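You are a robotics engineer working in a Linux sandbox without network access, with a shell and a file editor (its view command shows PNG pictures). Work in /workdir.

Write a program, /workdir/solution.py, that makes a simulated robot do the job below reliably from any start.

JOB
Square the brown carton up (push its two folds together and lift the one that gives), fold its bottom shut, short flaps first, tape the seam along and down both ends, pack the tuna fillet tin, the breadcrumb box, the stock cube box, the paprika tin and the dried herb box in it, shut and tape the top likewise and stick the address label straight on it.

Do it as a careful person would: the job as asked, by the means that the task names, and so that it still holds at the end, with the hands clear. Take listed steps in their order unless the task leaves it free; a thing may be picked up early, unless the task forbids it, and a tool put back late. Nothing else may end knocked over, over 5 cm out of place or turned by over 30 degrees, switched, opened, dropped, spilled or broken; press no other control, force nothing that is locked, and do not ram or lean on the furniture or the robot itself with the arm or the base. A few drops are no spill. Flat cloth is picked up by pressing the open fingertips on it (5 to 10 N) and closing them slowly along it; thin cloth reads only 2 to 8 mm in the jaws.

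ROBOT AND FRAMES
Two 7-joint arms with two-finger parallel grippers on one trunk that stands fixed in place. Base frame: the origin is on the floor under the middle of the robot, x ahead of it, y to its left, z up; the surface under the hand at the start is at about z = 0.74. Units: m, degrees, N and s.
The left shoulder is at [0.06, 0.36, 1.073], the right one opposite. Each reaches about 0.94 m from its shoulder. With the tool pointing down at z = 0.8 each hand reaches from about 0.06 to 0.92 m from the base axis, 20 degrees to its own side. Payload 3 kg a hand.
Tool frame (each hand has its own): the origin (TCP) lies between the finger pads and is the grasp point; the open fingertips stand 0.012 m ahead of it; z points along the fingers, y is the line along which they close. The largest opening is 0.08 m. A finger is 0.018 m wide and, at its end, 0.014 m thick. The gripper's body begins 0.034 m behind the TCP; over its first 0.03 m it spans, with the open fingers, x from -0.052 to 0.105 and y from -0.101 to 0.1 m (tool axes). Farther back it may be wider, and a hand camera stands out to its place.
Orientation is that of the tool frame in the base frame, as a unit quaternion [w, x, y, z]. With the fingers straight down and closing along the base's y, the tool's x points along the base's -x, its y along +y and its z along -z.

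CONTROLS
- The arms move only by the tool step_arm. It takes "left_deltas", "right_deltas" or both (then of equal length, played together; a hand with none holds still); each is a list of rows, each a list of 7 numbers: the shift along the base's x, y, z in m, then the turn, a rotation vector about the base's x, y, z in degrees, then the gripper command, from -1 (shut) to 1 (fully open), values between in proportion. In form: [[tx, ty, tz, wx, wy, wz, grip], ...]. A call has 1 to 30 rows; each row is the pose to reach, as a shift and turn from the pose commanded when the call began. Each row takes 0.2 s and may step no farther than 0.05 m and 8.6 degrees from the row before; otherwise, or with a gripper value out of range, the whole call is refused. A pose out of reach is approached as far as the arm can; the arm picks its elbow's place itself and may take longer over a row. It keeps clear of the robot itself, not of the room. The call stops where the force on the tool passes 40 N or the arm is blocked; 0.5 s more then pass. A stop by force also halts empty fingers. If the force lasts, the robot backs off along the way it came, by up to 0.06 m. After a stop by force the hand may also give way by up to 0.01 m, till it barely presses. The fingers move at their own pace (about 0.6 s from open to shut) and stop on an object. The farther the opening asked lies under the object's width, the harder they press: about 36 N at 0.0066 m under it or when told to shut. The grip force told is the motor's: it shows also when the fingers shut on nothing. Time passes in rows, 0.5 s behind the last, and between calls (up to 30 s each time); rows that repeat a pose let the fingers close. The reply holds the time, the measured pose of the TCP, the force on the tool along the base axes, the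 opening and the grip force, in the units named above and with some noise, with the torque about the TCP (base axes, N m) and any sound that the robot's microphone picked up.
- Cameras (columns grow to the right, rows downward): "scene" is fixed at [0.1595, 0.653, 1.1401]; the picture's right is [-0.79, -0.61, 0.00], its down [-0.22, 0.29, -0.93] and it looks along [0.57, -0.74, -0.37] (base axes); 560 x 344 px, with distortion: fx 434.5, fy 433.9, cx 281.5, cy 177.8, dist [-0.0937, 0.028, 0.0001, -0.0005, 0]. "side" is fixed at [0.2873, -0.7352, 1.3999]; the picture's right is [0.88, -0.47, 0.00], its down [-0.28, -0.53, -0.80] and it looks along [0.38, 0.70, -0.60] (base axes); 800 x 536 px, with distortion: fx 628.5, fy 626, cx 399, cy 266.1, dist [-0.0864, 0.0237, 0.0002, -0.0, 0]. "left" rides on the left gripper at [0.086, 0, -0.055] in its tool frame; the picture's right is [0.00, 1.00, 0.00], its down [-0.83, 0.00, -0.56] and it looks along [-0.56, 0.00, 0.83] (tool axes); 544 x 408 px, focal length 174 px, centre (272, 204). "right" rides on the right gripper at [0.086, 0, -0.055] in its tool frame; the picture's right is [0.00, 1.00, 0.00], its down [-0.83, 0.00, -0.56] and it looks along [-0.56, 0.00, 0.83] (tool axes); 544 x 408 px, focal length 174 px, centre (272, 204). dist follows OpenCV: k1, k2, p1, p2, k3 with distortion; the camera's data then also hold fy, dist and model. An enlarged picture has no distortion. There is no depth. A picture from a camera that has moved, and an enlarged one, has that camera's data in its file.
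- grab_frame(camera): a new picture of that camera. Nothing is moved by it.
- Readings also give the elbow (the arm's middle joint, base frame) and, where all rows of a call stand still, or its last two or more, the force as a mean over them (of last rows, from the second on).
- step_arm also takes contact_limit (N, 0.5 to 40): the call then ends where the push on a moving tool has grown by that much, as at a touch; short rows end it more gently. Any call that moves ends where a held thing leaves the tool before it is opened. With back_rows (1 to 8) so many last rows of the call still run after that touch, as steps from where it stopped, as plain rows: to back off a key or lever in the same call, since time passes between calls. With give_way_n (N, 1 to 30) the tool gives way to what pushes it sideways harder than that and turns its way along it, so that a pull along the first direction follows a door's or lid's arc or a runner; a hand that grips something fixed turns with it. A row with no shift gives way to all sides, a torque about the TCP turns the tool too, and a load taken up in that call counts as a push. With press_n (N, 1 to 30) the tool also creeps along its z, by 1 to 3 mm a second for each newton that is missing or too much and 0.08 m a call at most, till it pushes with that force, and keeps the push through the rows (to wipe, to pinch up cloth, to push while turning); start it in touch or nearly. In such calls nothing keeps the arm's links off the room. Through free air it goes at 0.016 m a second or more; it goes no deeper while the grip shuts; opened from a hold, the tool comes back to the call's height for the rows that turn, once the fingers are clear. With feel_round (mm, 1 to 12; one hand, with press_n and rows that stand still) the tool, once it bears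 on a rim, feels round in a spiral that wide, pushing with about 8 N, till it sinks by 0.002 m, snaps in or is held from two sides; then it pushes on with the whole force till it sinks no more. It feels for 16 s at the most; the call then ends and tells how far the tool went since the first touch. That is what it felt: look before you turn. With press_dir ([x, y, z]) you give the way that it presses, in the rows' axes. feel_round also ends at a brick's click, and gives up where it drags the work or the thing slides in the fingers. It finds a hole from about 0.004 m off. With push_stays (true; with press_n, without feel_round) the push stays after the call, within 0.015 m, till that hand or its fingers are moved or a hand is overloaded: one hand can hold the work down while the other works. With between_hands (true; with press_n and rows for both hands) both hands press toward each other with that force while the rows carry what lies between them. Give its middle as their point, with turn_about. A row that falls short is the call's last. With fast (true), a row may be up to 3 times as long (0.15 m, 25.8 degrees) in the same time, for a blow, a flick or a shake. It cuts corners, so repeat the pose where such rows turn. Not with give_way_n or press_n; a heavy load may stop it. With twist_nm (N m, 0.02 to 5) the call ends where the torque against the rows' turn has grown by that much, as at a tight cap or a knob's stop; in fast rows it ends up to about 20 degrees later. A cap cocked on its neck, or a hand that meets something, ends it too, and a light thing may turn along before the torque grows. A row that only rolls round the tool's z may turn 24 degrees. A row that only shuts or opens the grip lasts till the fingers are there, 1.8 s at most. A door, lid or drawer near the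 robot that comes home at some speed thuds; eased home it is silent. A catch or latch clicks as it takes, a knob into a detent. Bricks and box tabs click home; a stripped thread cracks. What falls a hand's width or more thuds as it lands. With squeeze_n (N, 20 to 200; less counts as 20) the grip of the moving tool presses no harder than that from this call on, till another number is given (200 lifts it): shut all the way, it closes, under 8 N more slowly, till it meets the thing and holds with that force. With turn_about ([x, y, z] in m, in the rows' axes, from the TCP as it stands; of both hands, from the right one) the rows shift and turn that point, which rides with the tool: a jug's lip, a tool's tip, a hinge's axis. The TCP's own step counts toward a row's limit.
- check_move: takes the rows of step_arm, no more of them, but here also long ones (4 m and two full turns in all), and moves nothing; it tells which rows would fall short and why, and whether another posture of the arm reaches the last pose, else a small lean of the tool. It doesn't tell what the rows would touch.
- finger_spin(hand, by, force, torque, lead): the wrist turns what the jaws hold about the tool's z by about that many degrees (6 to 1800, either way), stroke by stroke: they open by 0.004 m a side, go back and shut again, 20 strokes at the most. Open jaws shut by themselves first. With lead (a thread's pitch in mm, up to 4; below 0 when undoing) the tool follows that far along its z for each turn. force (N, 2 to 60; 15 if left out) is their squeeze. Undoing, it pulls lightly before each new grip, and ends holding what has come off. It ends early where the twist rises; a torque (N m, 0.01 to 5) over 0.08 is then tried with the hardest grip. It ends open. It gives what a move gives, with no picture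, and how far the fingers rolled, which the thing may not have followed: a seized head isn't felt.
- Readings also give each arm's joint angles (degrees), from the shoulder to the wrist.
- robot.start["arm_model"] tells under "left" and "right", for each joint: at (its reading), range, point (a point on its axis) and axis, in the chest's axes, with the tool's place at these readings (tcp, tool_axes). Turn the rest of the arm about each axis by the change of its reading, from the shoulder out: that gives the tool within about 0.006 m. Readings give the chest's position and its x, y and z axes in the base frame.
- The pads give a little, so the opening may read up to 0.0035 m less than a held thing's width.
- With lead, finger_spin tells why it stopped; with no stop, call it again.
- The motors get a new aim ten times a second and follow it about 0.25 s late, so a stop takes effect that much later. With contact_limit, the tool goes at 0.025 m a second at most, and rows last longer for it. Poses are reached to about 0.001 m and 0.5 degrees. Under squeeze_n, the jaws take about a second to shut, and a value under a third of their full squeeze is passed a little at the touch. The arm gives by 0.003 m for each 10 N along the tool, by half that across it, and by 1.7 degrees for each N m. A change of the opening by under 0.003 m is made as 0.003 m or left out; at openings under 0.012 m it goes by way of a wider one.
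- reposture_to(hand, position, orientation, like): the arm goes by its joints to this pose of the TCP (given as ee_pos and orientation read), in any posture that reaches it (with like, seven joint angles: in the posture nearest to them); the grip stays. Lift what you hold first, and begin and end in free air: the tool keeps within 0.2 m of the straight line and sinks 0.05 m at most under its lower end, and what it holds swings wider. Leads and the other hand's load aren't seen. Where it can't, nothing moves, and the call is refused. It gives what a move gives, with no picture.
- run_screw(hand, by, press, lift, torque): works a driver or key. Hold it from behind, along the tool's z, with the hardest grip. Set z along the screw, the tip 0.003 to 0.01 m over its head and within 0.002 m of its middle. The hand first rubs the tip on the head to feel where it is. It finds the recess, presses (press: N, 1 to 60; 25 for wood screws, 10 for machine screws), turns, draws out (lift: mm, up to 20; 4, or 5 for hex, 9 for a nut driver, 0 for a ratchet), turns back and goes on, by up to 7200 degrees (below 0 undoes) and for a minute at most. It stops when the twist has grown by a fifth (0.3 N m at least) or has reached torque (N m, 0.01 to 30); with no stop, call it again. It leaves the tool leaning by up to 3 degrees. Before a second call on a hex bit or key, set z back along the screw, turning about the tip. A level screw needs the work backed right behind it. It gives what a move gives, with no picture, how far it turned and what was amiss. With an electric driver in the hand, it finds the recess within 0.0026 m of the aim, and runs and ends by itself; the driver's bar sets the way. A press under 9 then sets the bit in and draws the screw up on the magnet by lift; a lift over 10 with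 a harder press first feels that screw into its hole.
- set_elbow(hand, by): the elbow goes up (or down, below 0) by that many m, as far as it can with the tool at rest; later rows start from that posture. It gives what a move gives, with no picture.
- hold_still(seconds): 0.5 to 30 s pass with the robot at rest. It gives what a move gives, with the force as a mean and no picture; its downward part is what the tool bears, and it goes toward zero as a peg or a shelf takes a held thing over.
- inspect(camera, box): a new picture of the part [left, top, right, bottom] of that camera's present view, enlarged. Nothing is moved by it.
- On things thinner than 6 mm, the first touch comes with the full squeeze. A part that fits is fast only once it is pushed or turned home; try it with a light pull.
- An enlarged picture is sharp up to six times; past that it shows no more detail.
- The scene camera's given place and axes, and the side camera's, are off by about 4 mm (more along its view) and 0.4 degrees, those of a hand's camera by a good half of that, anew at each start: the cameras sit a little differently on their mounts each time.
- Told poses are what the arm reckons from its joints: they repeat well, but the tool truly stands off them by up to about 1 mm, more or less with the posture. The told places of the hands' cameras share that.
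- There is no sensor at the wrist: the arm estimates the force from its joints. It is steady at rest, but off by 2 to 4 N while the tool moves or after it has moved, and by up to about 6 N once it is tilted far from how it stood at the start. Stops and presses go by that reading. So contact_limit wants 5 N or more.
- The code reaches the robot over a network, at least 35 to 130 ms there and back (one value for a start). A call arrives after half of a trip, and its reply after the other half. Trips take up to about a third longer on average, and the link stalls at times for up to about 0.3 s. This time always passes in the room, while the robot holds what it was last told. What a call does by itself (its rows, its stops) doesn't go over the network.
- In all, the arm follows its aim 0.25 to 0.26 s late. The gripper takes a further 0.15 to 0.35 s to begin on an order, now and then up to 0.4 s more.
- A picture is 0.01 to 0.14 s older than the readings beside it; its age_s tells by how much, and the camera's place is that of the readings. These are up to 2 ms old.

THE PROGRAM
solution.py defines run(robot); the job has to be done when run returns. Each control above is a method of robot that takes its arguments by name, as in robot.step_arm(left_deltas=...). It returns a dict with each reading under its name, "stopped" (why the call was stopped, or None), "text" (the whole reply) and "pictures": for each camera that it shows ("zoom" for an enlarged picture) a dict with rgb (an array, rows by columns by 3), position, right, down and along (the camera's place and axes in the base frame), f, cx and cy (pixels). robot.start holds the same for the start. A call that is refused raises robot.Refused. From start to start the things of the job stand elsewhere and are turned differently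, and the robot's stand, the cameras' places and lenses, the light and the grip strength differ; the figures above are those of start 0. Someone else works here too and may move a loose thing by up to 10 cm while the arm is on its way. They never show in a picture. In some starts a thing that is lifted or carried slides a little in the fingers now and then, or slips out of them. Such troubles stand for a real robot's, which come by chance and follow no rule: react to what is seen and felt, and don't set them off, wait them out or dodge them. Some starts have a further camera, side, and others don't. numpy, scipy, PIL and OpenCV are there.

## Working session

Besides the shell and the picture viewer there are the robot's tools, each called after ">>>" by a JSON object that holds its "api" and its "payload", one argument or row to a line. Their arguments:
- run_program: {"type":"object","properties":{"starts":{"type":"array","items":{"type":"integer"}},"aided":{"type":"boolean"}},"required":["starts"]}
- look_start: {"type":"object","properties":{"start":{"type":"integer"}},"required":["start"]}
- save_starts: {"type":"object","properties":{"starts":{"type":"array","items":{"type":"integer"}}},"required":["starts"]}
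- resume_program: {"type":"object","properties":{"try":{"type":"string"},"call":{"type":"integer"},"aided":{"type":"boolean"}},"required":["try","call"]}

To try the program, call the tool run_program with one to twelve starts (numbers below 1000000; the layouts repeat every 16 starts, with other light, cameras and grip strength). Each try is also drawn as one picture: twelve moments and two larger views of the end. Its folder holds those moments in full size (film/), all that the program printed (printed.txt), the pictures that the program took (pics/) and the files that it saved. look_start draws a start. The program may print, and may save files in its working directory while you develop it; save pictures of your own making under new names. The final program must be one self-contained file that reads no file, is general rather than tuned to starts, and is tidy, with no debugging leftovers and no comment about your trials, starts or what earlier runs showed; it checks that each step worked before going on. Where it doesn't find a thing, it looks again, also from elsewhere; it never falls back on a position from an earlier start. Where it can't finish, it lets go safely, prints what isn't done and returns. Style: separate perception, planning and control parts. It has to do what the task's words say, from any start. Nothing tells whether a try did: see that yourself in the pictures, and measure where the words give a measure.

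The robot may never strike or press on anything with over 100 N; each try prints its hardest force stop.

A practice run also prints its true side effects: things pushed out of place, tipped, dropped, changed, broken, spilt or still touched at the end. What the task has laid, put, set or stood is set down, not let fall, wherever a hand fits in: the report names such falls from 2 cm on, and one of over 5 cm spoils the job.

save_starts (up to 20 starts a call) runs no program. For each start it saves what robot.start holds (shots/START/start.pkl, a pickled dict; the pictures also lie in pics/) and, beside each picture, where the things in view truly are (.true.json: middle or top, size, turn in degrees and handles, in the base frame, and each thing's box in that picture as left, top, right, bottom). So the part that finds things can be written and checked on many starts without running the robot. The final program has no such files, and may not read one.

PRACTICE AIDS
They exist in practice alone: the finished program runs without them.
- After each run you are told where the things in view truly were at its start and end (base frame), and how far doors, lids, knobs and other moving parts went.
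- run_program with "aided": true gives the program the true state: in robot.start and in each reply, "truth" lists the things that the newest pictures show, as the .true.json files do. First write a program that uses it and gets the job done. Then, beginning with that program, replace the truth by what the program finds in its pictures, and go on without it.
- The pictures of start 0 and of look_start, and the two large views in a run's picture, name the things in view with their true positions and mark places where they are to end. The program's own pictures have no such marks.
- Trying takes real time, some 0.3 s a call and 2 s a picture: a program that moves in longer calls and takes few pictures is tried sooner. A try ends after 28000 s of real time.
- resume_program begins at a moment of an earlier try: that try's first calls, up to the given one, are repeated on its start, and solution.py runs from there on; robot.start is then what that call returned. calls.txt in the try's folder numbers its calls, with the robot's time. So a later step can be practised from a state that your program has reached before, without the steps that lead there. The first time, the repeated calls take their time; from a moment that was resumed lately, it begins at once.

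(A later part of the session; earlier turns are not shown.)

```bash
cd /workdir; cat src/a_geometry.py
```

```text
"""Squares up, folds, tapes, packs, shuts and labels a carton with two arms.

Parts: geometry, perception, planning, control, and the job that joins them.
Lengths are in metres and angles in degrees, in the robot's base frame.
"""
from collections import namedtuple
from dataclasses import dataclass, replace
from itertools import product

import cv2
import numpy as np
from scipy.optimize import least_squares
from scipy.spatial.transform import Rotation

# =============================================================================
# Geometry
# =============================================================================

X, Y, Z = np.eye(3)
HANDS = ("left", "right")
SIDE = {"left": 1, "right": -1}

TABLE = 0.740                       # height of the bench
MAT = TABLE + 0.002                 # height of the cutting mat on it
MAT_SIZE = (0.330, 0.400)

BOARD = 0.0035                      # thickness of the cardboard
LENGTH, WIDTH, DEPTH = 0.220, 0.150, 0.091      # the carton's walls
FLAP = 0.075
WALLS = ("far", "left", "near", "right")        # the short ones are far and near

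GOODS = {                           # length, width, height, in packing order
    "tuna fillet tin": (0.100, 0.055, 0.027),
    "breadcrumb box": (0.088, 0.052, 0.032),
    "stock cube box": (0.068, 0.034, 0.024),
    "paprika tin": (0.066, 0.042, 0.030),
    "dried herb box": (0.060, 0.036, 0.026),
}
LABEL = (0.114, 0.076)
LABEL_HEIGHT = TABLE + 0.075        # on its feeder
FEEDER = (0.118, 0.120, 0.075)
ROLL, HUB, ROLLER = 0.054, 0.0368, 0.012        # radii on the tape gun
GUN_TOP = TABLE + 0.050                         # the gun lies on its side
GRIP_FROM_HUB = np.array([-0.077, -0.025, -0.024])
HANDLE_FROM_HUB = np.array([-0.128, -0.025, -0.021])
ROLLER_FROM_GRIP = np.array([0.1805, -0.036, 0.002])


def sin(degrees):
    return np.sin(np.radians(degrees))


def cos(degrees):
    return np.cos(np.radians(degrees))


def unit(vector):
    return np.asarray(vector, float) / np.linalg.norm(vector)


def heading(yaw):
    return np.array([cos(yaw), sin(yaw), 0.0])


def yaw_of(vector):
    return float(np.degrees(np.arctan2(vector[1], vector[0])))


def wrap(angle, period=360):
    return (angle + period / 2) % period - period / 2


def at_height(point, z):
    return np.array([point[0], point[1], z])


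def grid(xs, ys, z):
    return np.stack(np.broadcast_arrays(np.asarray(xs)[:, None], ys, z), axis=-1)


def rotation(axis, degrees):
    return Rotation.from_rotvec(unit(axis) * np.radians(degrees)).as_matrix()


def turn_between(start, end):
    """Rotation vector, in degrees, that takes one orientation to another."""
    return np.degrees(Rotation.from_matrix(end @ start.T).as_rotvec())


def tool_frame(fingers, camera):
    """Orientation with the fingers along one direction and the camera toward another."""
    z = unit(fingers)
    x = unit(camera - z * (camera @ z))
    return np.column_stack([x, np.cross(z, x), z])


def down(yaw=0.0):
    """Fingers straight down; at yaw 0 the camera is on the robot's side."""
    return tool_frame(-Z, -heading(yaw))


def leaning(outward, tilt):
    """Fingers down, with the hand leaning outward and its camera on the outside."""
    return tool_frame(-Z * cos(tilt) - outward * sin(tilt), outward + Z * 1e-3)


CORNERS = np.array(list(product((-1, 1), repeat=3)))


@dataclass(frozen=True)
class Box:
    """An upright box; its length lies along the heading of its yaw."""
    centre: np.ndarray
    yaw: float
    size: tuple

    @property
    def top(self):
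        return self.centre[2] + self.size[2] / 2

    def corners(self):
        return self.centre + (CORNERS * self.size / 2) @ rotation(Z, self.yaw).T

    def distance(self, points):
        """Signed distance from each point to the surface."""
        excess = np.abs((points - self.centre) @ rotation(Z, self.yaw)) - np.array(self.size) / 2
        return np.linalg.norm(np.maximum(excess, 0), axis=-1) + np.minimum(excess.max(axis=-1), 0)



@dataclass(frozen=True)
class Carton:
    """The carton as a tube of four walls, which lies on a long wall or stands on an end."""
    x: float
    y: float
    yaw: float                      # heading of the long walls
    skew: float = 90.0              # angle between long and short walls
    lying: bool = False
    on_flaps: bool = False          # it stands on its open flaps
    flaps: tuple = (0, 0, 0, 0)     # inward fold of the upper flaps, in the order of WALLS

    @property
    def along(self):
        return heading(self.yaw)

    @property
    def across(self):
        return Z if self.lying else heading(self.yaw + 90)

    @property
    def slant(self):
        """Direction of the short walls."""
        return self.along * cos(self.skew) + self.across * sin(self.skew)

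    @property
    def axis(self):
        return heading(self.yaw - 90) if self.lying else Z

    @property
    def centre(self):
        standing = DEPTH / 2 + (FLAP if self.on_flaps else BOARD / 2)
        return np.array([self.x, self.y, MAT + (BOARD + WIDTH / 2 * sin(self.skew) if self.lying else standing)])

    @property
    def lid(self):
        """Middle of the upper face when the flaps are shut."""
        return self.centre + self.axis * (DEPTH + BOARD) / 2

    def wall(self, name):
        """Middle, outward normal, half-length and half-height of a wall, the last two as vectors."""
        sign = 1 if name in ("far", "left") else -1
        if name in ("left", "right"):
            outward = sign * self.across
            inside = self.centre + sign * self.slant * WIDTH / 2
            return inside + outward * BOARD / 2, outward, self.along * LENGTH / 2, self.axis * DEPTH / 2
        outward = sign * (self.along * sin(self.skew) - self.across * cos(self.skew))
        inside = self.centre + sign * self.along * LENGTH / 2
        return inside + outward * BOARD / 2, outward, self.slant * WIDTH / 2, self.axis * (DEPTH / 2 - BOARD)

    def flap(self, name, fold, end=1):
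        """Hinge, direction and outward normal of a flap at this fold."""
        middle, outward, _, height = self.wall(name)
        up = self.axis * end
        return middle + height * end, up * cos(fold) - outward * sin(fold), outward * cos(fold) + up * sin(fold)

    def fold(self, name):
        return self.flaps[WALLS.index(name)]

    def with_folds(self, **folds):
        return replace(self, flaps=tuple(folds.get(name, self.fold(name)) for name in WALLS))

    def panels(self):
        """Each wall and flap as a thin box: its middle and its three half-edges."""
        panels = []
        for name, fold in zip(WALLS, self.flaps):
            middle, outward, length, height = self.wall(name)
            panels.append([middle, length, height, outward * BOARD / 2])
            for end, angle in ((1, fold), (-1, 0 if self.lying or self.on_flaps else 90)):
                hinge, direction, normal = self.flap(name, angle, end)
                panels.append([hinge + direction * FLAP / 2, length - unit(length) * 0.003,
                               direction * FLAP / 2, normal * BOARD / 2])
        return np.array(panels)
```

```bash
cd /workdir; cat src/b_perception.py
```

```text
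# =============================================================================
# Perception
# =============================================================================

WOOD = np.array([0.418, 0.335, 0.247])      # shares of red, green and blue in the bench
# Each colour is a stretch, from pale to deep, in the plane of
# (red less blue, green less their mean), both as shares of the sum.
COLOURS = {
    "blue": ((-0.045, -0.003), (-0.32, -0.012)),
    "yellow": ((0.075, 0.020), (0.38, 0.095)),
    "green": ((0.000, 0.028), (-0.03, 0.220)),
    "red": ((0.045, -0.020), (0.55, -0.200)),
    "purple": ((-0.018, -0.032), (-0.14, -0.200)),
    "brown": ((0.150, 0.001), (0.23, 0.001)),
    "orange": ((0.330, -0.008), (0.55, -0.030)),
    "mat": ((-0.045, 0.055), (-0.075, 0.070)),
    "grey": ((-0.020, 0.000), (0.02, 0.000)),
}
PACKAGING = dict(zip(GOODS, ("blue", "yellow", "green", "red", "purple")))
FRINGES = {"red": "purple", "yellow": "green", "green": "mat"}      # colour: whose blurred rim mimics it


def morph(mask, operation, size):
    kernel = cv2.getStructuringElement(cv2.MORPH_ELLIPSE, (size, size))
    return cv2.morphologyEx(mask.astype(np.uint8), operation, kernel) > 0


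def hulls(mask, least_area):
    contours = cv2.findContours(mask.astype(np.uint8), cv2.RETR_EXTERNAL, cv2.CHAIN_APPROX_SIMPLE)[0]
    return [cv2.convexHull(c)[:, 0].astype(float) for c in contours if cv2.contourArea(c) >= least_area]


def white_balance(picture):
    """Gains that give the bench its true colour and a brightness of one half."""
    rgb = picture["rgb"].astype(np.float32) / 255
    hue, saturation, value = cv2.split(cv2.cvtColor(rgb, cv2.COLOR_RGB2HSV))
    wood = rgb[(hue > 15) & (hue < 50) & (saturation > 0.28) & (saturation < 0.6) & (value > 0.25)]
    if len(wood) < 2000:
        return np.ones(3, np.float32)
    total = wood.sum(axis=1, keepdims=True)
    return (WOOD / np.median(wood / total, axis=0) * 1.5 / np.median(total)).astype(np.float32)


class View:
    """A picture of a hand's camera, with its geometry and its colours."""

    def __init__(self, picture, gains, mount):
        self.picture = picture
        self.focal = picture["f"]
        self.middle = np.array([picture["cx"], picture["cy"]]) - 0.5
        self.origin, self.axes = self.placed(mount)
        rgb = cv2.GaussianBlur(picture["rgb"].astype(np.float32) / 255 * gains, (0, 0), 0.7)
        red, green, blue = cv2.split(rgb)
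        total = red + green + blue + 0.01
        self.shape = total.shape
        self.brightness = total / 3
        warm, leafy = (red - blue) / total, (green - (red + blue) / 2) / total * 2.5
        self.deep_red = (warm > 0.12) & (leafy < -0.17)
        self.greener = 3 * (green - red * WOOD[1] / WOOD[0])        # than wood or cardboard, in light or shade
        self.tone = np.dstack([self.greener, 2 * (blue - red * WOOD[2] / WOOD[0]), self.brightness])
        self.unlike = {}
        for colour, ((x0, y0), (x1, y1)) in COLOURS.items():
            x, y, dx, dy = warm - x0, leafy - y0 * 2.5, x1 - x0, (y1 - y0) * 2.5
            depth = np.clip((x * dx + y * dy) / (dx * dx + dy * dy), 0, 1)
            self.unlike[colour] = np.hypot(x - depth * dx, y - depth * dy)
        self.least_unlike = np.min(list(self.unlike.values()), axis=0)

    def placed(self, mount):
        """The camera's place and axes, given the shift and turn of its mount."""
        axes = np.array([self.picture[name] for name in ("right", "down", "along")])
        turn = Rotation.from_rotvec(np.radians(mount[3:])).as_matrix()
        return np.array(self.picture["position"]) + mount[:3] @ axes, turn @ axes

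    def pixels(self, points, mount=None):
        origin, axes = (self.origin, self.axes) if mount is None else self.placed(mount)
        local = (points - origin) @ axes.T
        return self.middle + self.focal * local[..., :2] / np.maximum(local[..., 2:], 1e-2)

    def on_plane(self, pixels, z):
        rays = (np.asarray(pixels, float) - self.middle) / self.focal @ self.axes[:2] + self.axes[2]
        return self.origin + rays * (z - self.origin[2]) / np.minimum(rays[..., 2:], -1e-3)

    def scale(self, points):
        """Pixels per metre at these points."""
        return self.focal / np.maximum((points - self.origin) @ self.axes[2], 1e-2)

    def shows(self, pixels, margin=0):
        return np.all((pixels >= margin) & (pixels <= np.array(self.shape[::-1]) - 1 - margin), axis=-1)

    def sample(self, image, pixels):
        places = pixels.reshape(len(pixels), -1, 2).astype(np.float32)
        values = cv2.remap(image.astype(np.float32), places, None, cv2.INTER_LINEAR)
        return values.reshape(pixels.shape[:-1] + image.shape[2:])

    def mask(self, colour):
        return (self.unlike[colour] <= self.least_unlike) & (self.brightness > 0.1)

    def share(self, colour, points):
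        """How much of each of these points shows this colour."""
        return self.sample(self.mask(colour), self.pixels(points))

    def outlines(self, colour, least_area):
        """The convex outlines of the patches of one colour."""
        mask = self.mask(colour)
        if colour in FRINGES:
            mask &= ~morph(morph(self.mask(FRINGES[colour]), cv2.MORPH_OPEN, 5), cv2.MORPH_DILATE, 7)
        core = morph(morph(mask, cv2.MORPH_CLOSE, 3), cv2.MORPH_OPEN, 5)
        rim = self.unlike[colour] < np.minimum(self.unlike["brown"], self.unlike["mat"])
        return hulls(morph(core, cv2.MORPH_CLOSE, 9) | (morph(core, cv2.MORPH_DILATE, 5) & rim), least_area)

    def inside(self, outline):
        return cv2.fillConvexPoly(np.zeros(self.shape, np.uint8), outline.astype(np.int32), 1) > 0

    def edges_near(self, ends, reach, image):
        """For short strokes in the picture: their normals, the offset of the best edge and its strength."""
        tangents = ends[:, 1] - ends[:, 0]
        tangents /= np.linalg.norm(tangents, axis=1, keepdims=True) + 1e-9
        normals = tangents[:, ::-1] * [1, -1]
        offsets = np.arange(-reach - 1.5, reach + 1.6, 0.5)
        places = ends[:, :1] + normals[:, None] * offsets[:, None]
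        profile = np.mean([self.sample(image, places + tangents[:, None] * slide) for slide in (-3, -1, 1, 3)], axis=0)
        steps = np.linalg.norm((profile[:, 6:] - profile[:, :-6]).reshape(len(ends), len(offsets) - 6, -1), axis=2)
        best = np.argmax(steps * (1 - 0.4 * (offsets[3:-3] / reach) ** 2), axis=1)
        return normals, offsets[3:-3][best], steps.max(axis=1) * self.shows(places[:, [0, -1]], 3).all(axis=1)


def fit_outline(view, outline, points_of, starts):
    """Fit a convex solid to a convex outline; gives its parameters and the misfit in metres."""
    angles = np.arange(0, 360, 10)
    directions = np.array([cos(angles), sin(angles)])
    extent = (outline @ directions).max(axis=0)

    def misfit(parameters):
        points = points_of(parameters)
        return ((view.pixels(points) @ directions).max(axis=0) - extent) / view.scale(points[0]) * 1000

    best = min((least_squares(misfit, start, loss="soft_l1", x_scale="jac", max_nfev=25) for start in starts),
               key=lambda result: result.cost)
    return best.x, np.sqrt(np.mean(best.fun ** 2)) / 1000


def fit_edges(views, images, strokes_of, start, spread, reaches, least_step, seen_at=None):
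    """Pull a model onto the edges in pictures; gives its parameters and the share of strokes that found an edge.

    strokes_of(parameters) gives for each view the pixels of both ends of short strokes along the model's edges,
    seen_at(parameters) those of them that should show, and spread how far each parameter may be off.
    """
    start, spread = np.array(start, float), np.array(spread, float)
    parameters, support = start, 0.0
    for reach in reaches:
        matches, expected = [], 0
        seen = seen_at(parameters) if seen_at else [True] * len(views)
        for view, image, ends, wanted in zip(views, images, strokes_of(parameters), seen):
            chosen = np.flatnonzero(wanted & view.shows(ends[:, 0], reach + 5))
            normals, offsets, steps = view.edges_near(ends[chosen] if len(chosen) else ends[:1], reach, image)
            found = np.flatnonzero(steps[:len(chosen)] > least_step)
            targets = ends[chosen[found], 0] + normals[found] * offsets[found, None]
            matches.append((chosen[found], normals[found], targets))
            expected += len(chosen)

        def misfits(values):
            return np.concatenate([np.sum((ends[chosen, 0] - targets) * normals, axis=1)
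                                   for ends, (chosen, normals, targets) in zip(strokes_of(values), matches)])

        weights = 0.4 / np.sqrt(1 + (misfits(parameters) / (0.4 * reach)) ** 2)
        scaled = least_squares(lambda v: np.r_[misfits(start + v * spread) * weights, v],
                               (parameters - start) / spread, loss="soft_l1", f_scale=0.5, max_nfev=4).x
        parameters = start + scaled * spread
        support = np.sum(np.abs(misfits(parameters)) < 2) / max(expected, 1)
    return parameters, support


def rectangle_strokes(centre, yaw, size, count=24):
    corners = centre + (np.array([[-1, -1, 0], [1, -1, 0], [1, 1, 0], [-1, 1, 0]]) * [*size, 0] / 2) @ rotation(Z, yaw).T
    sides = np.roll(corners, -1, axis=0) - corners
    shares = np.linspace(0.05, 0.95, count)[:, None] + [0, 0.01]
    return (corners[:, None, None] + sides[:, None, None] * shares[..., None]).reshape(-1, 2, 3)


Gun = namedtuple("Gun", "hub yaw")


def find_mat(view):
    """The middle of the cutting mat, roughly."""
    cell = 0.005
    points = grid(np.arange(0.3, 1.1, cell), np.arange(-0.9, 0.5, cell), MAT)
    cover = cv2.boxFilter(view.share("mat", points), -1, tuple(round(side / cell) for side in MAT_SIZE[::-1]),
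                          borderType=cv2.BORDER_CONSTANT)
    return points[cover >= 0.99 * cover.max()].mean(axis=0) if cover.max() > 0.12 else None


def calibrate_mounts(views, hands, mat):
    """How each hand's camera sits on its mount, from how the views disagree about the mat; and the mat's middle."""
    def mounts_of(values):
        return dict(zip(HANDS, values[5:].reshape(2, 6)))

    def strokes_of(values):
        strokes = rectangle_strokes(at_height(values, MAT - 0.001), values[2], values[3:5], 40)
        return [view.pixels(strokes, mounts_of(values)[hand]) for view, hand in zip(views, hands)]

    values, _ = fit_edges(views, [np.clip(view.greener, 0, 0.6) for view in views], strokes_of,
                          np.r_[mat[:2], 0, MAT_SIZE, np.zeros(12)],
                          [0.03, 0.03, 2, 0.002, 0.002] + [0.002, 0.002, 0.003, 0.25, 0.25, 0.25] * 2,
                          (14, 10, 6, 4, 3, 2, 2), 0.15)
    return mounts_of(values), at_height(values, MAT)


def find_good(view, name):
    """The packet of this name, resting on the bench or the mat."""
    size, found = GOODS[name], []

    def box_of(values):
        return Box(at_height(values, TABLE + size[2] / 2), values[2], size)

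    for outline in view.outlines(PACKAGING[name], 60):
        rough = view.on_plane(outline.mean(axis=0), TABLE + size[2] / 2)
        area = cv2.contourArea(outline.astype(np.float32)) / view.scale(rough) ** 2
        inside = view.inside(outline)
        if not (0.4 < area / (size[0] * size[1]) < 4 and view.shows(outline, 2).all()
                and view.mask(PACKAGING[name])[inside].mean() > 0.55 and np.median(view.brightness[inside]) > 0.22):
            continue
        values, misfit = fit_outline(view, outline, lambda v: box_of(v).corners(),
                                     [(*rough[:2], yaw) for yaw in (0, 60, 120)])
        found.append((misfit, box_of(values)))
    misfit, box = min(found, key=lambda item: item[0], default=(1, None))
    return box if misfit < 0.0045 else None


def find_gun(view):
    """The tape gun on the bench, by the red hub of its roll and its red handle."""
    cell = 0.004
    points = grid(np.arange(0.45, 1.0, cell), np.arange(-1.0, 0.3, cell), GUN_TOP)
    radii = np.hypot(*np.mgrid[-12:13, -12:13]) * cell
    disc, ring = radii < HUB - cell, (radii > HUB + cell) & (radii < ROLL - cell)
    likeness = cv2.filter2D(view.sample(view.deep_red, view.pixels(points)), -1, disc / disc.sum() - ring / ring.sum())
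    if likeness.max() < 0.8:
        return None
    angles = np.arange(0, 360, 10)[:, None] + [0, 1]
    rim = np.stack([cos(angles), sin(angles), 0 * angles], axis=-1) * HUB
    values, _ = fit_edges([view], [view.greener], lambda v: [view.pixels(at_height(v, GUN_TOP) + rim)],
                          points[likeness > 0.97 * likeness.max()].mean(axis=0)[:2], (0.01, 0.01), (8, 4, 3), 0.08)
    hub = at_height(values, GUN_TOP)
    handle = grid(np.linspace(-0.055, 0.035, 19), np.linspace(-0.014, 0.014, 15), 0) + HANDLE_FROM_HUB
    yaws = np.arange(-90, 90, 0.5)
    cover = view.sample(view.deep_red, view.pixels(np.array([hub + handle @ rotation(Z, yaw).T for yaw in yaws]))).mean(axis=(1, 2))
    if cover.max() < 0.5:
        return None
    return Gun(hub, np.average(yaws, weights=np.maximum(cover - 0.6 * cover.max(), 0)))


def find_label(view, z):
    """The address label, lying level at this height; its yaw points away from the robot."""
    def strokes_of(values):
        return [view.pixels(rectangle_strokes(at_height(values, z), values[2], LABEL))]

    white = (view.brightness > 0.55) & (view.unlike["grey"] < 0.07)
    for outline in hulls(morph(morph(white, cv2.MORPH_CLOSE, 7), cv2.MORPH_OPEN, 15), 400):
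        corners = cv2.boxPoints(cv2.minAreaRect(view.on_plane(outline, z)[:, :2].astype(np.float32) * 1000)) / 1000
        short, long = sorted(np.diff(corners[:3], axis=0), key=np.linalg.norm)
        if abs(np.linalg.norm(long) - LABEL[0]) < 0.02 and abs(np.linalg.norm(short) - LABEL[1]) < 0.02:
            values, support = fit_edges([view], [view.tone], strokes_of, [*corners.mean(axis=0), yaw_of(long)],
                                        (0.01, 0.01, 10), (8, 4, 3), 0.06)
            beside = rectangle_strokes(at_height(values, z), values[2], np.add(LABEL, 0.016))
            if support > 0.6 and view.sample(white, view.pixels(beside)).mean() < 0.2:
                return Box(at_height(values, z), wrap(values[2], 180), (*LABEL, 0.001))
    return None


class Clutter:
    """Whatever else stands on the bench. Its height is not seen, so wide things count as tall."""
    CELL = 0.004

    def __init__(self, view, known):
        self.points = grid(np.arange(0.52, 1.02, self.CELL), view.origin[1] + np.arange(-0.3, 0.35, self.CELL), TABLE)
        other = morph(view.unlike["brown"] > 0.07, cv2.MORPH_OPEN, 3) & ~morph(view.mask("mat"), cv2.MORPH_DILATE, 7)
        for box in known:
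            grown = replace(box, size=tuple(np.add(box.size, 0.016)))
            other &= ~view.inside(cv2.convexHull(view.pixels(grown.corners()).astype(np.float32))[:, 0])
        taken = morph(morph(view.sample(other, view.pixels(self.points)) > 0.5, cv2.MORPH_CLOSE, 5), cv2.MORPH_OPEN, 5)
        inward, outward = (cv2.distanceTransform(mask.astype(np.uint8), cv2.DIST_L2, 3) for mask in (taken, ~taken))
        self.gap = (np.minimum(outward, 100) - inward) * self.CELL

    def distance(self, points):
        cells = np.clip(np.round((points - self.points[0, 0])[..., :2] / self.CELL), 0, np.subtract(self.gap.shape, 1))
        gap = self.gap[cells[..., 0].astype(int), cells[..., 1].astype(int)]
        return np.maximum(gap, points[..., 2] - TABLE - np.maximum(0.056, -gap))


def panel_strokes():
    """Short strokes along the edges of a panel, in its own half-edges, and the two faces that meet at each."""
    strokes, faces = [], []
    for axis, count in ((0, 14), (1, 7)):
        for side, face, place in product((-1, 1), (-1, 1), np.linspace(-0.88, 0.88, count)):
            direction, first, second = np.eye(3)[axis], np.eye(3)[1 - axis] * side, Z * face
            strokes.append([first + second + direction * (place + step) for step in (0, 0.02)])
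            faces.append([first, second])
    return np.array(strokes), np.array(faces)


PANEL_STROKES, PANEL_FACES = panel_strokes()


def carton_strokes(carton):
    panels = carton.panels()
    return (panels[:, None, None, 0] + np.einsum("sek,pkd->psed", PANEL_STROKES, panels[:, 1:])).reshape(-1, 2, 3)


def carton_outline(carton, eye):
    """Which of the carton's strokes stand out against something well behind them, seen from this point."""
    panels, points = carton.panels(), carton_strokes(carton)[:, 0]
    normals = np.einsum("sek,pkd->psed", PANEL_FACES, panels[:, 1:]).reshape(-1, 2, 3)
    normals /= np.linalg.norm(normals, axis=2, keepdims=True)
    rays = (points - eye) / np.linalg.norm(points - eye, axis=1, keepdims=True)
    facing = np.einsum("sed,sd->se", normals, rays)
    outward = normals.sum(axis=1) - rays * facing.sum(axis=1, keepdims=True)
    probes = points + 0.004 * outward / (np.linalg.norm(outward, axis=1, keepdims=True) + 1e-9) + 0.012 * rays
    inverses = np.linalg.inv(panels[:, 1:])
    starts = np.einsum("pd,pdk->pk", eye - panels[:, 0], inverses)[:, None]
    spans = np.einsum("sd,pdk->psk", probes - eye, inverses) + 1e-12
    low, high = (-np.sign(spans) - starts) / spans, (np.sign(spans) - starts) / spans
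    blocked = low.max(axis=2) < np.minimum(high.min(axis=2), 1)
    return (facing[:, 0] * facing[:, 1] < 0) & ~blocked.any(axis=0)


def place_carton(views, guess, mat, yaw_range):
    """Where a carton of this shape best covers the brown on the mat and none of the green."""
    shrink, weights = 4, []
    for view in views:
        on_mat = view.inside(cv2.convexHull(view.pixels(Box(mat, 0, (*MAT_SIZE, 0)).corners()).astype(np.float32))[:, 0])
        weight = on_mat * ((view.mask("brown") | view.mask("orange")) * 1.0 - view.mask("mat"))
        weights.append(cv2.resize(weight, None, fx=1 / shrink, fy=1 / shrink, interpolation=cv2.INTER_AREA))
    panels = guess.panels()
    quads = panels[:, None, 0] + np.array([[-1, -1], [1, -1], [1, 1], [-1, 1]]) @ panels[:, 1:3] - guess.centre

    def cover(move):
        moved = guess.centre + at_height(move, 0) + quads @ rotation(Z, move[2]).T
        total = 0.0
        for view, weight in zip(views, weights):
            canvas = np.zeros(weight.shape, np.uint8)
            for quad in ((view.pixels(moved) + 0.5) / shrink - 0.5) * 16:
                cv2.fillConvexPoly(canvas, quad.astype(np.int32), 1, shift=4)
            total += np.sum(weight * canvas) / weight.size
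        return total - 0.02 * np.hypot(*move[:2])

    def climb(move):
        for steps in np.outer((8, 4, 2, 1), (0.002, 0.002, 1)):
            for _ in range(6):
                better = max([move, *(move + np.diag(steps)), *(move - np.diag(steps))], key=cover)
                if better is move:
                    break
                move = better
        return move

    shifts = np.linspace(-0.1, 0.1, 7)
    moves = sorted(np.array(list(product(shifts, shifts, np.arange(-yaw_range, yaw_range + 1, 15)))), key=cover)
    move = max(map(climb, [np.zeros(3), *moves[-3:]]), key=cover)
    return replace(guess, x=guess.x + move[0], y=guess.y + move[1], yaw=guess.yaw + move[2])


def fit_carton(views, guess, skew_spread, fold_spread):
    """The carton that fits the edges in the pictures, from a close guess; and the share of its outline found."""
    def carton_of(values):
        return replace(guess, x=values[0], y=values[1], yaw=values[2], skew=values[3], flaps=tuple(values[4:]))

    def strokes_of(values):
        strokes = carton_strokes(carton_of(values))
        return [view.pixels(strokes) for view in views]

    values, support = fit_edges(views, [view.tone for view in views], strokes_of,
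                                [guess.x, guess.y, guess.yaw, guess.skew, *guess.flaps],
                                [0.01, 0.01, 4, skew_spread, *[fold_spread] * 4], (12, 8, 5, 3), 0.05,
                                lambda values: [carton_outline(carton_of(values), view.origin) for view in views])
    return carton_of(values), support
```

```bash
cd /workdir; cat src/c_planning.py
```

```text
# =============================================================================
# Planning
# =============================================================================

Pose = namedtuple("Pose", "point frame opening", defaults=(None, None, None))   # None: as it was
Transfer = namedtuple("Transfer", "hand grasp release")

TIP, FINGER = 0.012, 0.009          # the fingertips stand this far ahead, and to either side
OPEN, SHUT = 0.08, 0.0
CRUISE = 1.05                       # height at which a hand clears everything
SHOULDERS = {hand: np.array([0.06, 0.36 * SIDE[hand], 1.073]) for hand in HANDS}
END = LENGTH / 2 + BOARD            # from the carton's middle to the outside of an end wall
FLAT_SKEW = 2
FLAT_HALF = (LENGTH + WIDTH) / 2


def shifted(pose, shift):
    return pose._replace(point=pose.point + shift)


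def tip_at(point, frame, edge, opening=None):
    """The pose that puts one edge of the fingertips (+1: the camera's) on a point."""
    return Pose(point - frame @ [FINGER * edge, 0, TIP], frame, opening)


def attitude(hand, frame):
    """A tool frame as a lean (rotation vector) and a yaw that lies within the wrist's range."""
    axis = np.cross(-Z, frame[:, 2])
    lean = axis / (np.linalg.norm(axis) + 1e-12) * np.arctan2(np.linalg.norm(axis), -frame[2, 2])
    camera = Rotation.from_rotvec(-lean).apply(np.array(frame[:, 0]))
    middle = -50 * SIDE[hand]
    return np.r_[np.degrees(lean), wrap(yaw_of(-camera) - middle) + middle]


def frame_of(lean_and_yaw):
    return Rotation.from_rotvec(np.radians(lean_and_yaw[:3])).as_matrix() @ down(lean_and_yaw[3])


def spare_reach(hand, pose):
    """How much farther the arm could stretch at this pose; below 0 it is out of reach."""
    wrist = pose.point - 0.2104 * pose.frame[:, 2] - SHOULDERS[hand]
    outward_yaw = -SIDE[hand] * attitude(hand, pose.frame)[3]
    if not -SIDE[hand] * yaw_of(wrist) - 145 < outward_yaw < 220:
        return -1.0
    return 0.714 - np.hypot(np.hypot(*wrist[:2]) - 0.088, wrist[2])


def hand_points(pose):
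    """Points on the fingers, body, camera and wrist."""
    parts = [grid([-FINGER, 0, FINGER], side * (pose.opening / 2 + np.linspace(0, thickness, 3)), z)
             for side in (-1, 1) for z, thickness in ((TIP, 0.014), (0, 0.017), (-0.012, 0.021), (-0.024, 0.026))]
    for z in (-0.034, -0.06, -0.09):
        parts += [grid([-0.035, 0, 0.035], np.linspace(-0.102, 0.102, 11), z), grid([-0.052], [-0.045, 0, 0.045], z),
                  grid([0.055, 0.08, 0.108], [-0.025, 0, 0.025], min(z, -0.048))]
    parts += [grid([-0.05, 0, 0.05], [-0.05, 0, 0.05], z) for z in (-0.13, -0.18)]
    return pose.point + np.concatenate([part.reshape(-1, 3) for part in parts]) @ pose.frame.T


def clearance(points, obstacles):
    return min(obstacle.distance(points).min() for obstacle in obstacles)


def solid_points(box, count=7):
    shares = np.linspace(-0.5, 0.5, count)
    return box.centre + (grid(shares, shares, 0).reshape(-1, 3) * box.size) @ rotation(Z, box.yaw).T


def gun_boxes(gun):
    turn = rotation(Z, gun.yaw)
    rolls = [Box(gun.hub - Z * 0.022, gun.yaw + 30 * k, (2 * ROLL * cos(15), ROLL * 0.55, 0.056)) for k in range(6)]
    return rolls + [Box(gun.hub + turn @ HANDLE_FROM_HUB, gun.yaw, (0.13, 0.02, 0.03))]


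def label_boxes(label):
    feeder = at_height(label.centre + heading(label.yaw) * 0.024, TABLE + FEEDER[2] / 2)
    return [Box(feeder, label.yaw, FEEDER), replace(label, size=(*LABEL, 0.012))]


def carton_boxes(carton):
    """The open carton with its long flaps spread flat and its short flaps upright."""
    return [Box(carton.centre + Z * FLAP / 2, carton.yaw, (2 * END, WIDTH + 2 * BOARD, DEPTH + FLAP)),
            Box(carton.lid, carton.yaw, (LENGTH, WIDTH + 2 * FLAP + 2 * BOARD, 0.02))]


def parked(hand):
    return Pose(np.array([0.45, 0.5 * SIDE[hand], CRUISE]), down(-60 * SIDE[hand]))


def beside(hand, spot):
    """A pose that looks at the carton from the hand's own side."""
    return Pose(at_height(spot + Y * SIDE[hand] * 0.17, 1.11), leaning(Y * SIDE[hand], 20))


def work_spot(mat):
    """Where the carton is folded: on the mat, as far as the left arm reaches."""
    return np.array([mat[0] - 0.062, max(mat[1] - 0.015, -0.315), MAT])


# ---- squaring up ----------------------------------------------------------------------------------

class Squaring:
    """Poses of the two hands that push the folds of the flat carton together and raise the right one."""
    ANGLES = (*range(24, 79, 6), 84)

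    def __init__(self, flat, slide):
        self.along, self.slide = flat.along, slide
        self.left_fold = at_height(flat.centre, MAT) - flat.along * FLAT_HALF
        right_fold = self.left_fold + flat.along * 2 * FLAT_HALF
        self.pivot = right_fold + Z * 0.0088 - self.rising(FLAT_SKEW) * WIDTH   # the groove is 8.8 mm up

    def rising(self, angle):
        return self.along * cos(angle) + Z * sin(angle)

    def slid(self, angle):
        """The left hand pushes the carton on as it rises, to get room for leaning its camera down."""
        return self.along * self.slide * np.clip((cos(20) - cos(angle)) / (cos(20) - cos(84)), 0, 1)

    def left(self, angle, push):
        tilt = np.interp(angle, (50, 84), (7, 26))
        point = self.left_fold + self.slid(angle) + self.along * push + Z * (0.003 + 0.018 * sin(tilt))
        return tip_at(point, leaning(-self.along, tilt), -1, 0.04)

    def right(self, angle, push, press=0.0):
        frame = tool_frame(-Z * cos(20) - self.along * sin(20), -self.along)
        point = self.pivot + self.slid(angle) + self.rising(angle) * (WIDTH - press) - self.along * push
        return tip_at(point, frame, 1, 0.04)

    def both(self, angle, push, press=0.0):
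        return {"left": self.left(angle, push), "right": self.right(angle, push, press)}


def plan_squaring(mat, obstacles):
    """Where the flat carton should lie, and how far it may slide, so that both hands have room and reach."""
    def merit(plan):
        flat, slide = plan
        path = Squaring(flat, slide)
        poses = [*path.both(FLAT_SKEW, -0.012).items(), ("left", path.left(70, 0)), ("left", path.left(84, 0))]
        sheet = Box(flat.centre + Z * 0.006, flat.yaw, (2 * FLAT_HALF, DEPTH + 2 * FLAP, 0))
        points = np.concatenate([solid_points(sheet, 15)] + [hand_points(pose) for _, pose in poses])
        reach = min(spare_reach(*pose) for pose in poses)
        return min(clearance(points, obstacles), 0.012) + 3 * min(reach, 0.004) + 0.02 * slide \
            - 0.03 * abs(flat.x - mat[0] + 0.055) - 0.02 * abs(flat.y - mat[1])

    return max(((Carton(mat[0] + dx, mat[1] + dy, -90, FLAT_SKEW, lying=True), slide)
                for dx in (-0.085, -0.07, -0.055, -0.04) for dy in np.arange(-0.05, 0.051, 0.01)
                for slide in (0.125, 0.1, 0.075)), key=merit)


def pinch_of_flap(carton, pitch=60):
    """The pose that pinches the tip of the upper flap that faces the robot, on the lying carton."""
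    hinge = at_height(carton.centre + carton.axis * DEPTH / 2, MAT + WIDTH + 0.003)
    frame = tool_frame(-carton.axis * sin(pitch) - Z * cos(pitch), carton.along)
    return hinge, Pose(hinge - frame[:, 2] * 0.063, frame)


def standing_up(carton):
    """Poses that tip the lying carton up over its far lower edge and draw it in while lifting it."""
    hinge, _ = pinch_of_flap(carton)
    edge = at_height(carton.centre - carton.axis * (DEPTH / 2 + FLAP), MAT)
    poses = []
    for angle in range(10, 91, 10):
        frame = pinch_of_flap(carton, np.interp(angle, (30, 90), (60, 0)))[1].frame
        lift = np.interp(angle, (0, 20, 90), (0, 0.012, 0.045))
        moved = edge + carton.axis * 0.2 * angle / 90 + Z * lift + rotation(-carton.along, angle) @ (hinge - edge)
        poses.append(Pose(moved - frame[:, 2] * 0.063, frame))
    return poses


# ---- flaps ----------------------------------------------------------------------------------------

def spreading(carton, hand, angle, radius, gap=0.0):
    """Fingers on the inner face of the hand's long flap, which stands this far outward."""
    tilt = 28 if hand == "left" else 20
    hinge, direction, normal = carton.flap(hand, -angle)
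    point = hinge + direction * radius - normal * (BOARD / 2 + gap)
    return tip_at(point, leaning(carton.wall(hand)[1], tilt), 1 if angle < 90 - tilt else -1, 0.05)


def folding_short(carton, name, angle):
    """Shut fingers on the tip of a short flap; they bear down on it, as a push would slide the carton."""
    hinge, direction, normal = carton.flap(name, angle)
    inward = -carton.wall(name)[1]
    closing = unit(inward + carton.along * np.sign(inward @ carton.along))
    point = hinge + direction * np.interp(angle, (90, 100), (FLAP, 0.054)) + normal * BOARD / 2 + carton.slant * 0.02
    point += inward * np.interp(angle, (90, 100), (0, 0.014)) + Z * (TIP - np.interp(angle, (15, 35), (0.0025, 0)))
    return Pose(point, tool_frame(-Z, -carton.across + closing * (carton.across @ closing)), SHUT)


def holding_short(carton):
    """The open right hand on both short flaps, between their tips and clear of the left flap."""
    tips = [hinge + direction * FLAP for hinge, direction, _ in
            (carton.flap(name, carton.fold(name)) for name in ("near", "far"))]
    point = at_height(np.mean(tips, axis=0) - carton.slant * 0.04, carton.lid[2] + TIP - 0.0025)
    return Pose(point, down(carton.yaw + 90), OPEN)


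def folding_long(carton, hand, angle, offset=0.0):
    """Fingers on the outer face of the hand's long flap."""
    hinge, direction, normal = carton.flap(hand, angle)
    gap = BOARD / 2 + max(0, 2 * FINGER * sin(angle - 45))
    return tip_at(hinge + direction * 0.06 + normal * gap + carton.along * offset,
                  leaning(carton.wall(hand)[1], 45), -1, 0.06)


def on_lid(carton, along, across, height, turn=0):
    """The left fingertips on the shut flaps; turned by 45 degrees, they straddle the seam."""
    point = carton.lid + carton.along * along + carton.across * across + Z * height
    return tip_at(point, rotation(Z, turn) @ leaning(carton.across, 45), 1, 0.06)


# ---- tape gun -------------------------------------------------------------------------------------

def gun_grasp(gun):
    return Pose(gun.hub + rotation(Z, gun.yaw) @ GRIP_FROM_HUB, down(gun.yaw), 0.05)


def rolling(carton, along, height, lean):
    """The gun hanging over the seam, its roller here from the lid's middle, its head leaning ahead."""
    ahead = carton.along * sin(lean) - Z * cos(lean)
    gun = np.column_stack([ahead, np.cross(-carton.across, ahead), -carton.across])
    return Pose(carton.lid + carton.along * along + Z * height - gun @ ROLLER_FROM_GRIP, gun @ down())


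# ---- turning over ---------------------------------------------------------------------------------

def clamping(point, yaw, roll, gap):
    """Both hands on the long walls at either side of a point, rolled about the line between them."""
    across = heading(yaw + 90)
    poses = {}
    for hand in HANDS:
        outward = across * SIDE[hand]
        frame = rotation(across, roll) @ tool_frame(-Z * cos(65) - outward * sin(65), Z)
        poses[hand] = tip_at(point + outward * (WIDTH / 2 + BOARD + gap), frame, 1, 0.06)
    return poses


# ---- packing --------------------------------------------------------------------------------------

# Where each thing goes: its middle along and across the carton, its turn, and the height of its underside.
STOWAGE = dict(zip(GOODS, ((0.054, 0, 0, 0), (-0.053, 0, 0, 0), (0, -0.051, 0, 0),
                           (0, -0.010, 90, 0.032), (0, 0.051, 0, 0))))


def stowed(name, carton):
    along, across, turn, height = STOWAGE[name]
    size = GOODS[name]
    middle = carton.centre + carton.along * along + carton.across * across
    return Box(at_height(middle, MAT + 2 * BOARD + height + size[2] / 2), carton.yaw + turn, size)


def carried(grasp, box, goal):
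    """Where a grasp ends up when its box is taken to the goal."""
    turn = rotation(Z, goal.yaw - box.yaw)
    return Pose(goal.centre + turn @ (grasp.point - box.centre), turn @ grasp.frame, grasp.opening)


def grasps_of(box, leans, offsets):
    for quarter, lean, offset in product(range(4), leans, offsets):
        yaw, width = box.yaw + 90 * quarter, box.size[1 - quarter % 2]
        if width < OPEN - 0.01 and abs(offset) < box.size[quarter % 2] / 2 - 0.012:
            point = at_height(box.centre + heading(yaw) * offset, box.top - 0.001 - 0.003 * abs(sin(lean)))
            yield Pose(point, rotation(heading(yaw + 90), lean) @ down(yaw), min(width + 0.02, OPEN))


def room_for(hand, pose, obstacles):
    """The least clearance of a hand that comes in along its fingers; below 0 it does not fit or reach."""
    back = -pose.frame[:, 2]
    reach = min(spare_reach(hand, shifted(pose, shift)) for shift in (0, back * 0.06, at_height([0, 0], 0.9 - pose.point[2])))
    if reach < 0:
        return reach
    points = hand_points(pose)
    return min(clearance(points + back * np.arange(0, 0.1, 0.015)[:, None, None], obstacles),
               points[:, 2].min() - MAT, 0.012)


def releases_in(carton, name, grasp, box):
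    """Upright poses that let the thing go over its place, as deep as the hand fits between the flaps."""
    for half_turn in (0, 180):
        goal = stowed(name, carton)
        pose = carried(grasp, box, replace(goal, yaw=goal.yaw + half_turn))
        pose = pose._replace(point=at_height(pose.point, max(pose.point[2] + 0.001, carton.lid[2] - 0.032)))
        if np.abs((hand_points(pose) - carton.centre) @ carton.along).max() < LENGTH / 2 - 0.003:
            yield pose


def plan_packing(name, box, carton, obstacles):
    """The best way to take a thing straight into the carton, and the room that it leaves."""
    best = (0.0, None)
    for hand, grasp in product(HANDS, grasps_of(box, (0,), (0, 0.006, -0.006, 0.012))):
        for release in releases_in(carton, name, grasp, box):
            if spare_reach(hand, shifted(release, Z * 0.14)) > 0:
                room = room_for(hand, grasp, obstacles) - 0.1 * np.linalg.norm((grasp.point - box.centre)[:2])
                best = max(best, (room, Transfer(hand, grasp, release)), key=lambda item: item[0])
    return best


def plan_relay(name, box, carton, obstacles, mat):
    """A way to set a thing down on a free spot from where it can be packed, and the room that it leaves."""
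    grasps = [(room_for(hand, grasp, obstacles) - 0.004 * (1 + grasp.frame[2, 2]) / (1 - cos(35)), hand, grasp)
              for hand, grasp in product(HANDS, grasps_of(box, (0, 18, -18, 35, -35), (0, 0.012, -0.012)))]
    grasps = sorted((grasp for grasp in grasps if grasp[0] > 0), key=lambda grasp: -grasp[0])[:12]
    spots = [replace(box, centre=at_height([x, y], box.centre[2]), yaw=yaw) for yaw in (0, 90)
             for x in mat[0] + np.arange(-0.135, 0.1, 0.03) for y in carton.y + np.arange(0.2, 0.5, 0.03)]
    spots = sorted(spots, key=lambda spot: -min(clearance(solid_points(spot, 3), obstacles), 0.06))
    best = (0.0, None)
    for spot in spots[:40]:
        onward = plan_packing(name, spot, carton, obstacles)[0] if clearance(solid_points(spot), obstacles) > 0.012 else 0
        for (room, hand, grasp), half_turn in product(grasps, (0, 180)):
            if min(room, onward) > best[0]:
                release = carried(grasp, box, replace(spot, yaw=spot.yaw + half_turn))
                best = max(best, (min(room, onward, room_for(hand, release, obstacles)), Transfer(hand, grasp, release)),
                           key=lambda item: item[0])
        if best[0] > 0.008:
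            break
    return best


# ---- label ----------------------------------------------------------------------------------------

def label_frame(yaw, pitch):
    """One finger over the label and one under it, pointing along it and down by the pitch."""
    return tool_frame(heading(yaw) * cos(pitch) - Z * sin(pitch), heading(yaw + 90))


def label_grasp(label):
    frame = label_frame(label.yaw, 32)
    tips = label.centre - heading(label.yaw) * (LABEL[0] / 2 - 0.014) + Z * 0.007
    return Pose(tips - frame[:, 2] * TIP, frame, 0.025)


def label_place(carton):
    return carton.lid + carton.across * 0.033


def laying_label(carton):
    """Poses that set the label's free end down and roll the rest on after it."""
    return [Pose(label_place(carton) + carton.along * along + Z * height, label_frame(carton.yaw, 45))
            for along, height in ((-0.012, 0.1), (-0.012, 0.09), (-0.016, 0.08), (-0.03, 0.065),
                                  (-0.042, 0.045), (-0.05, 0.034))]
```

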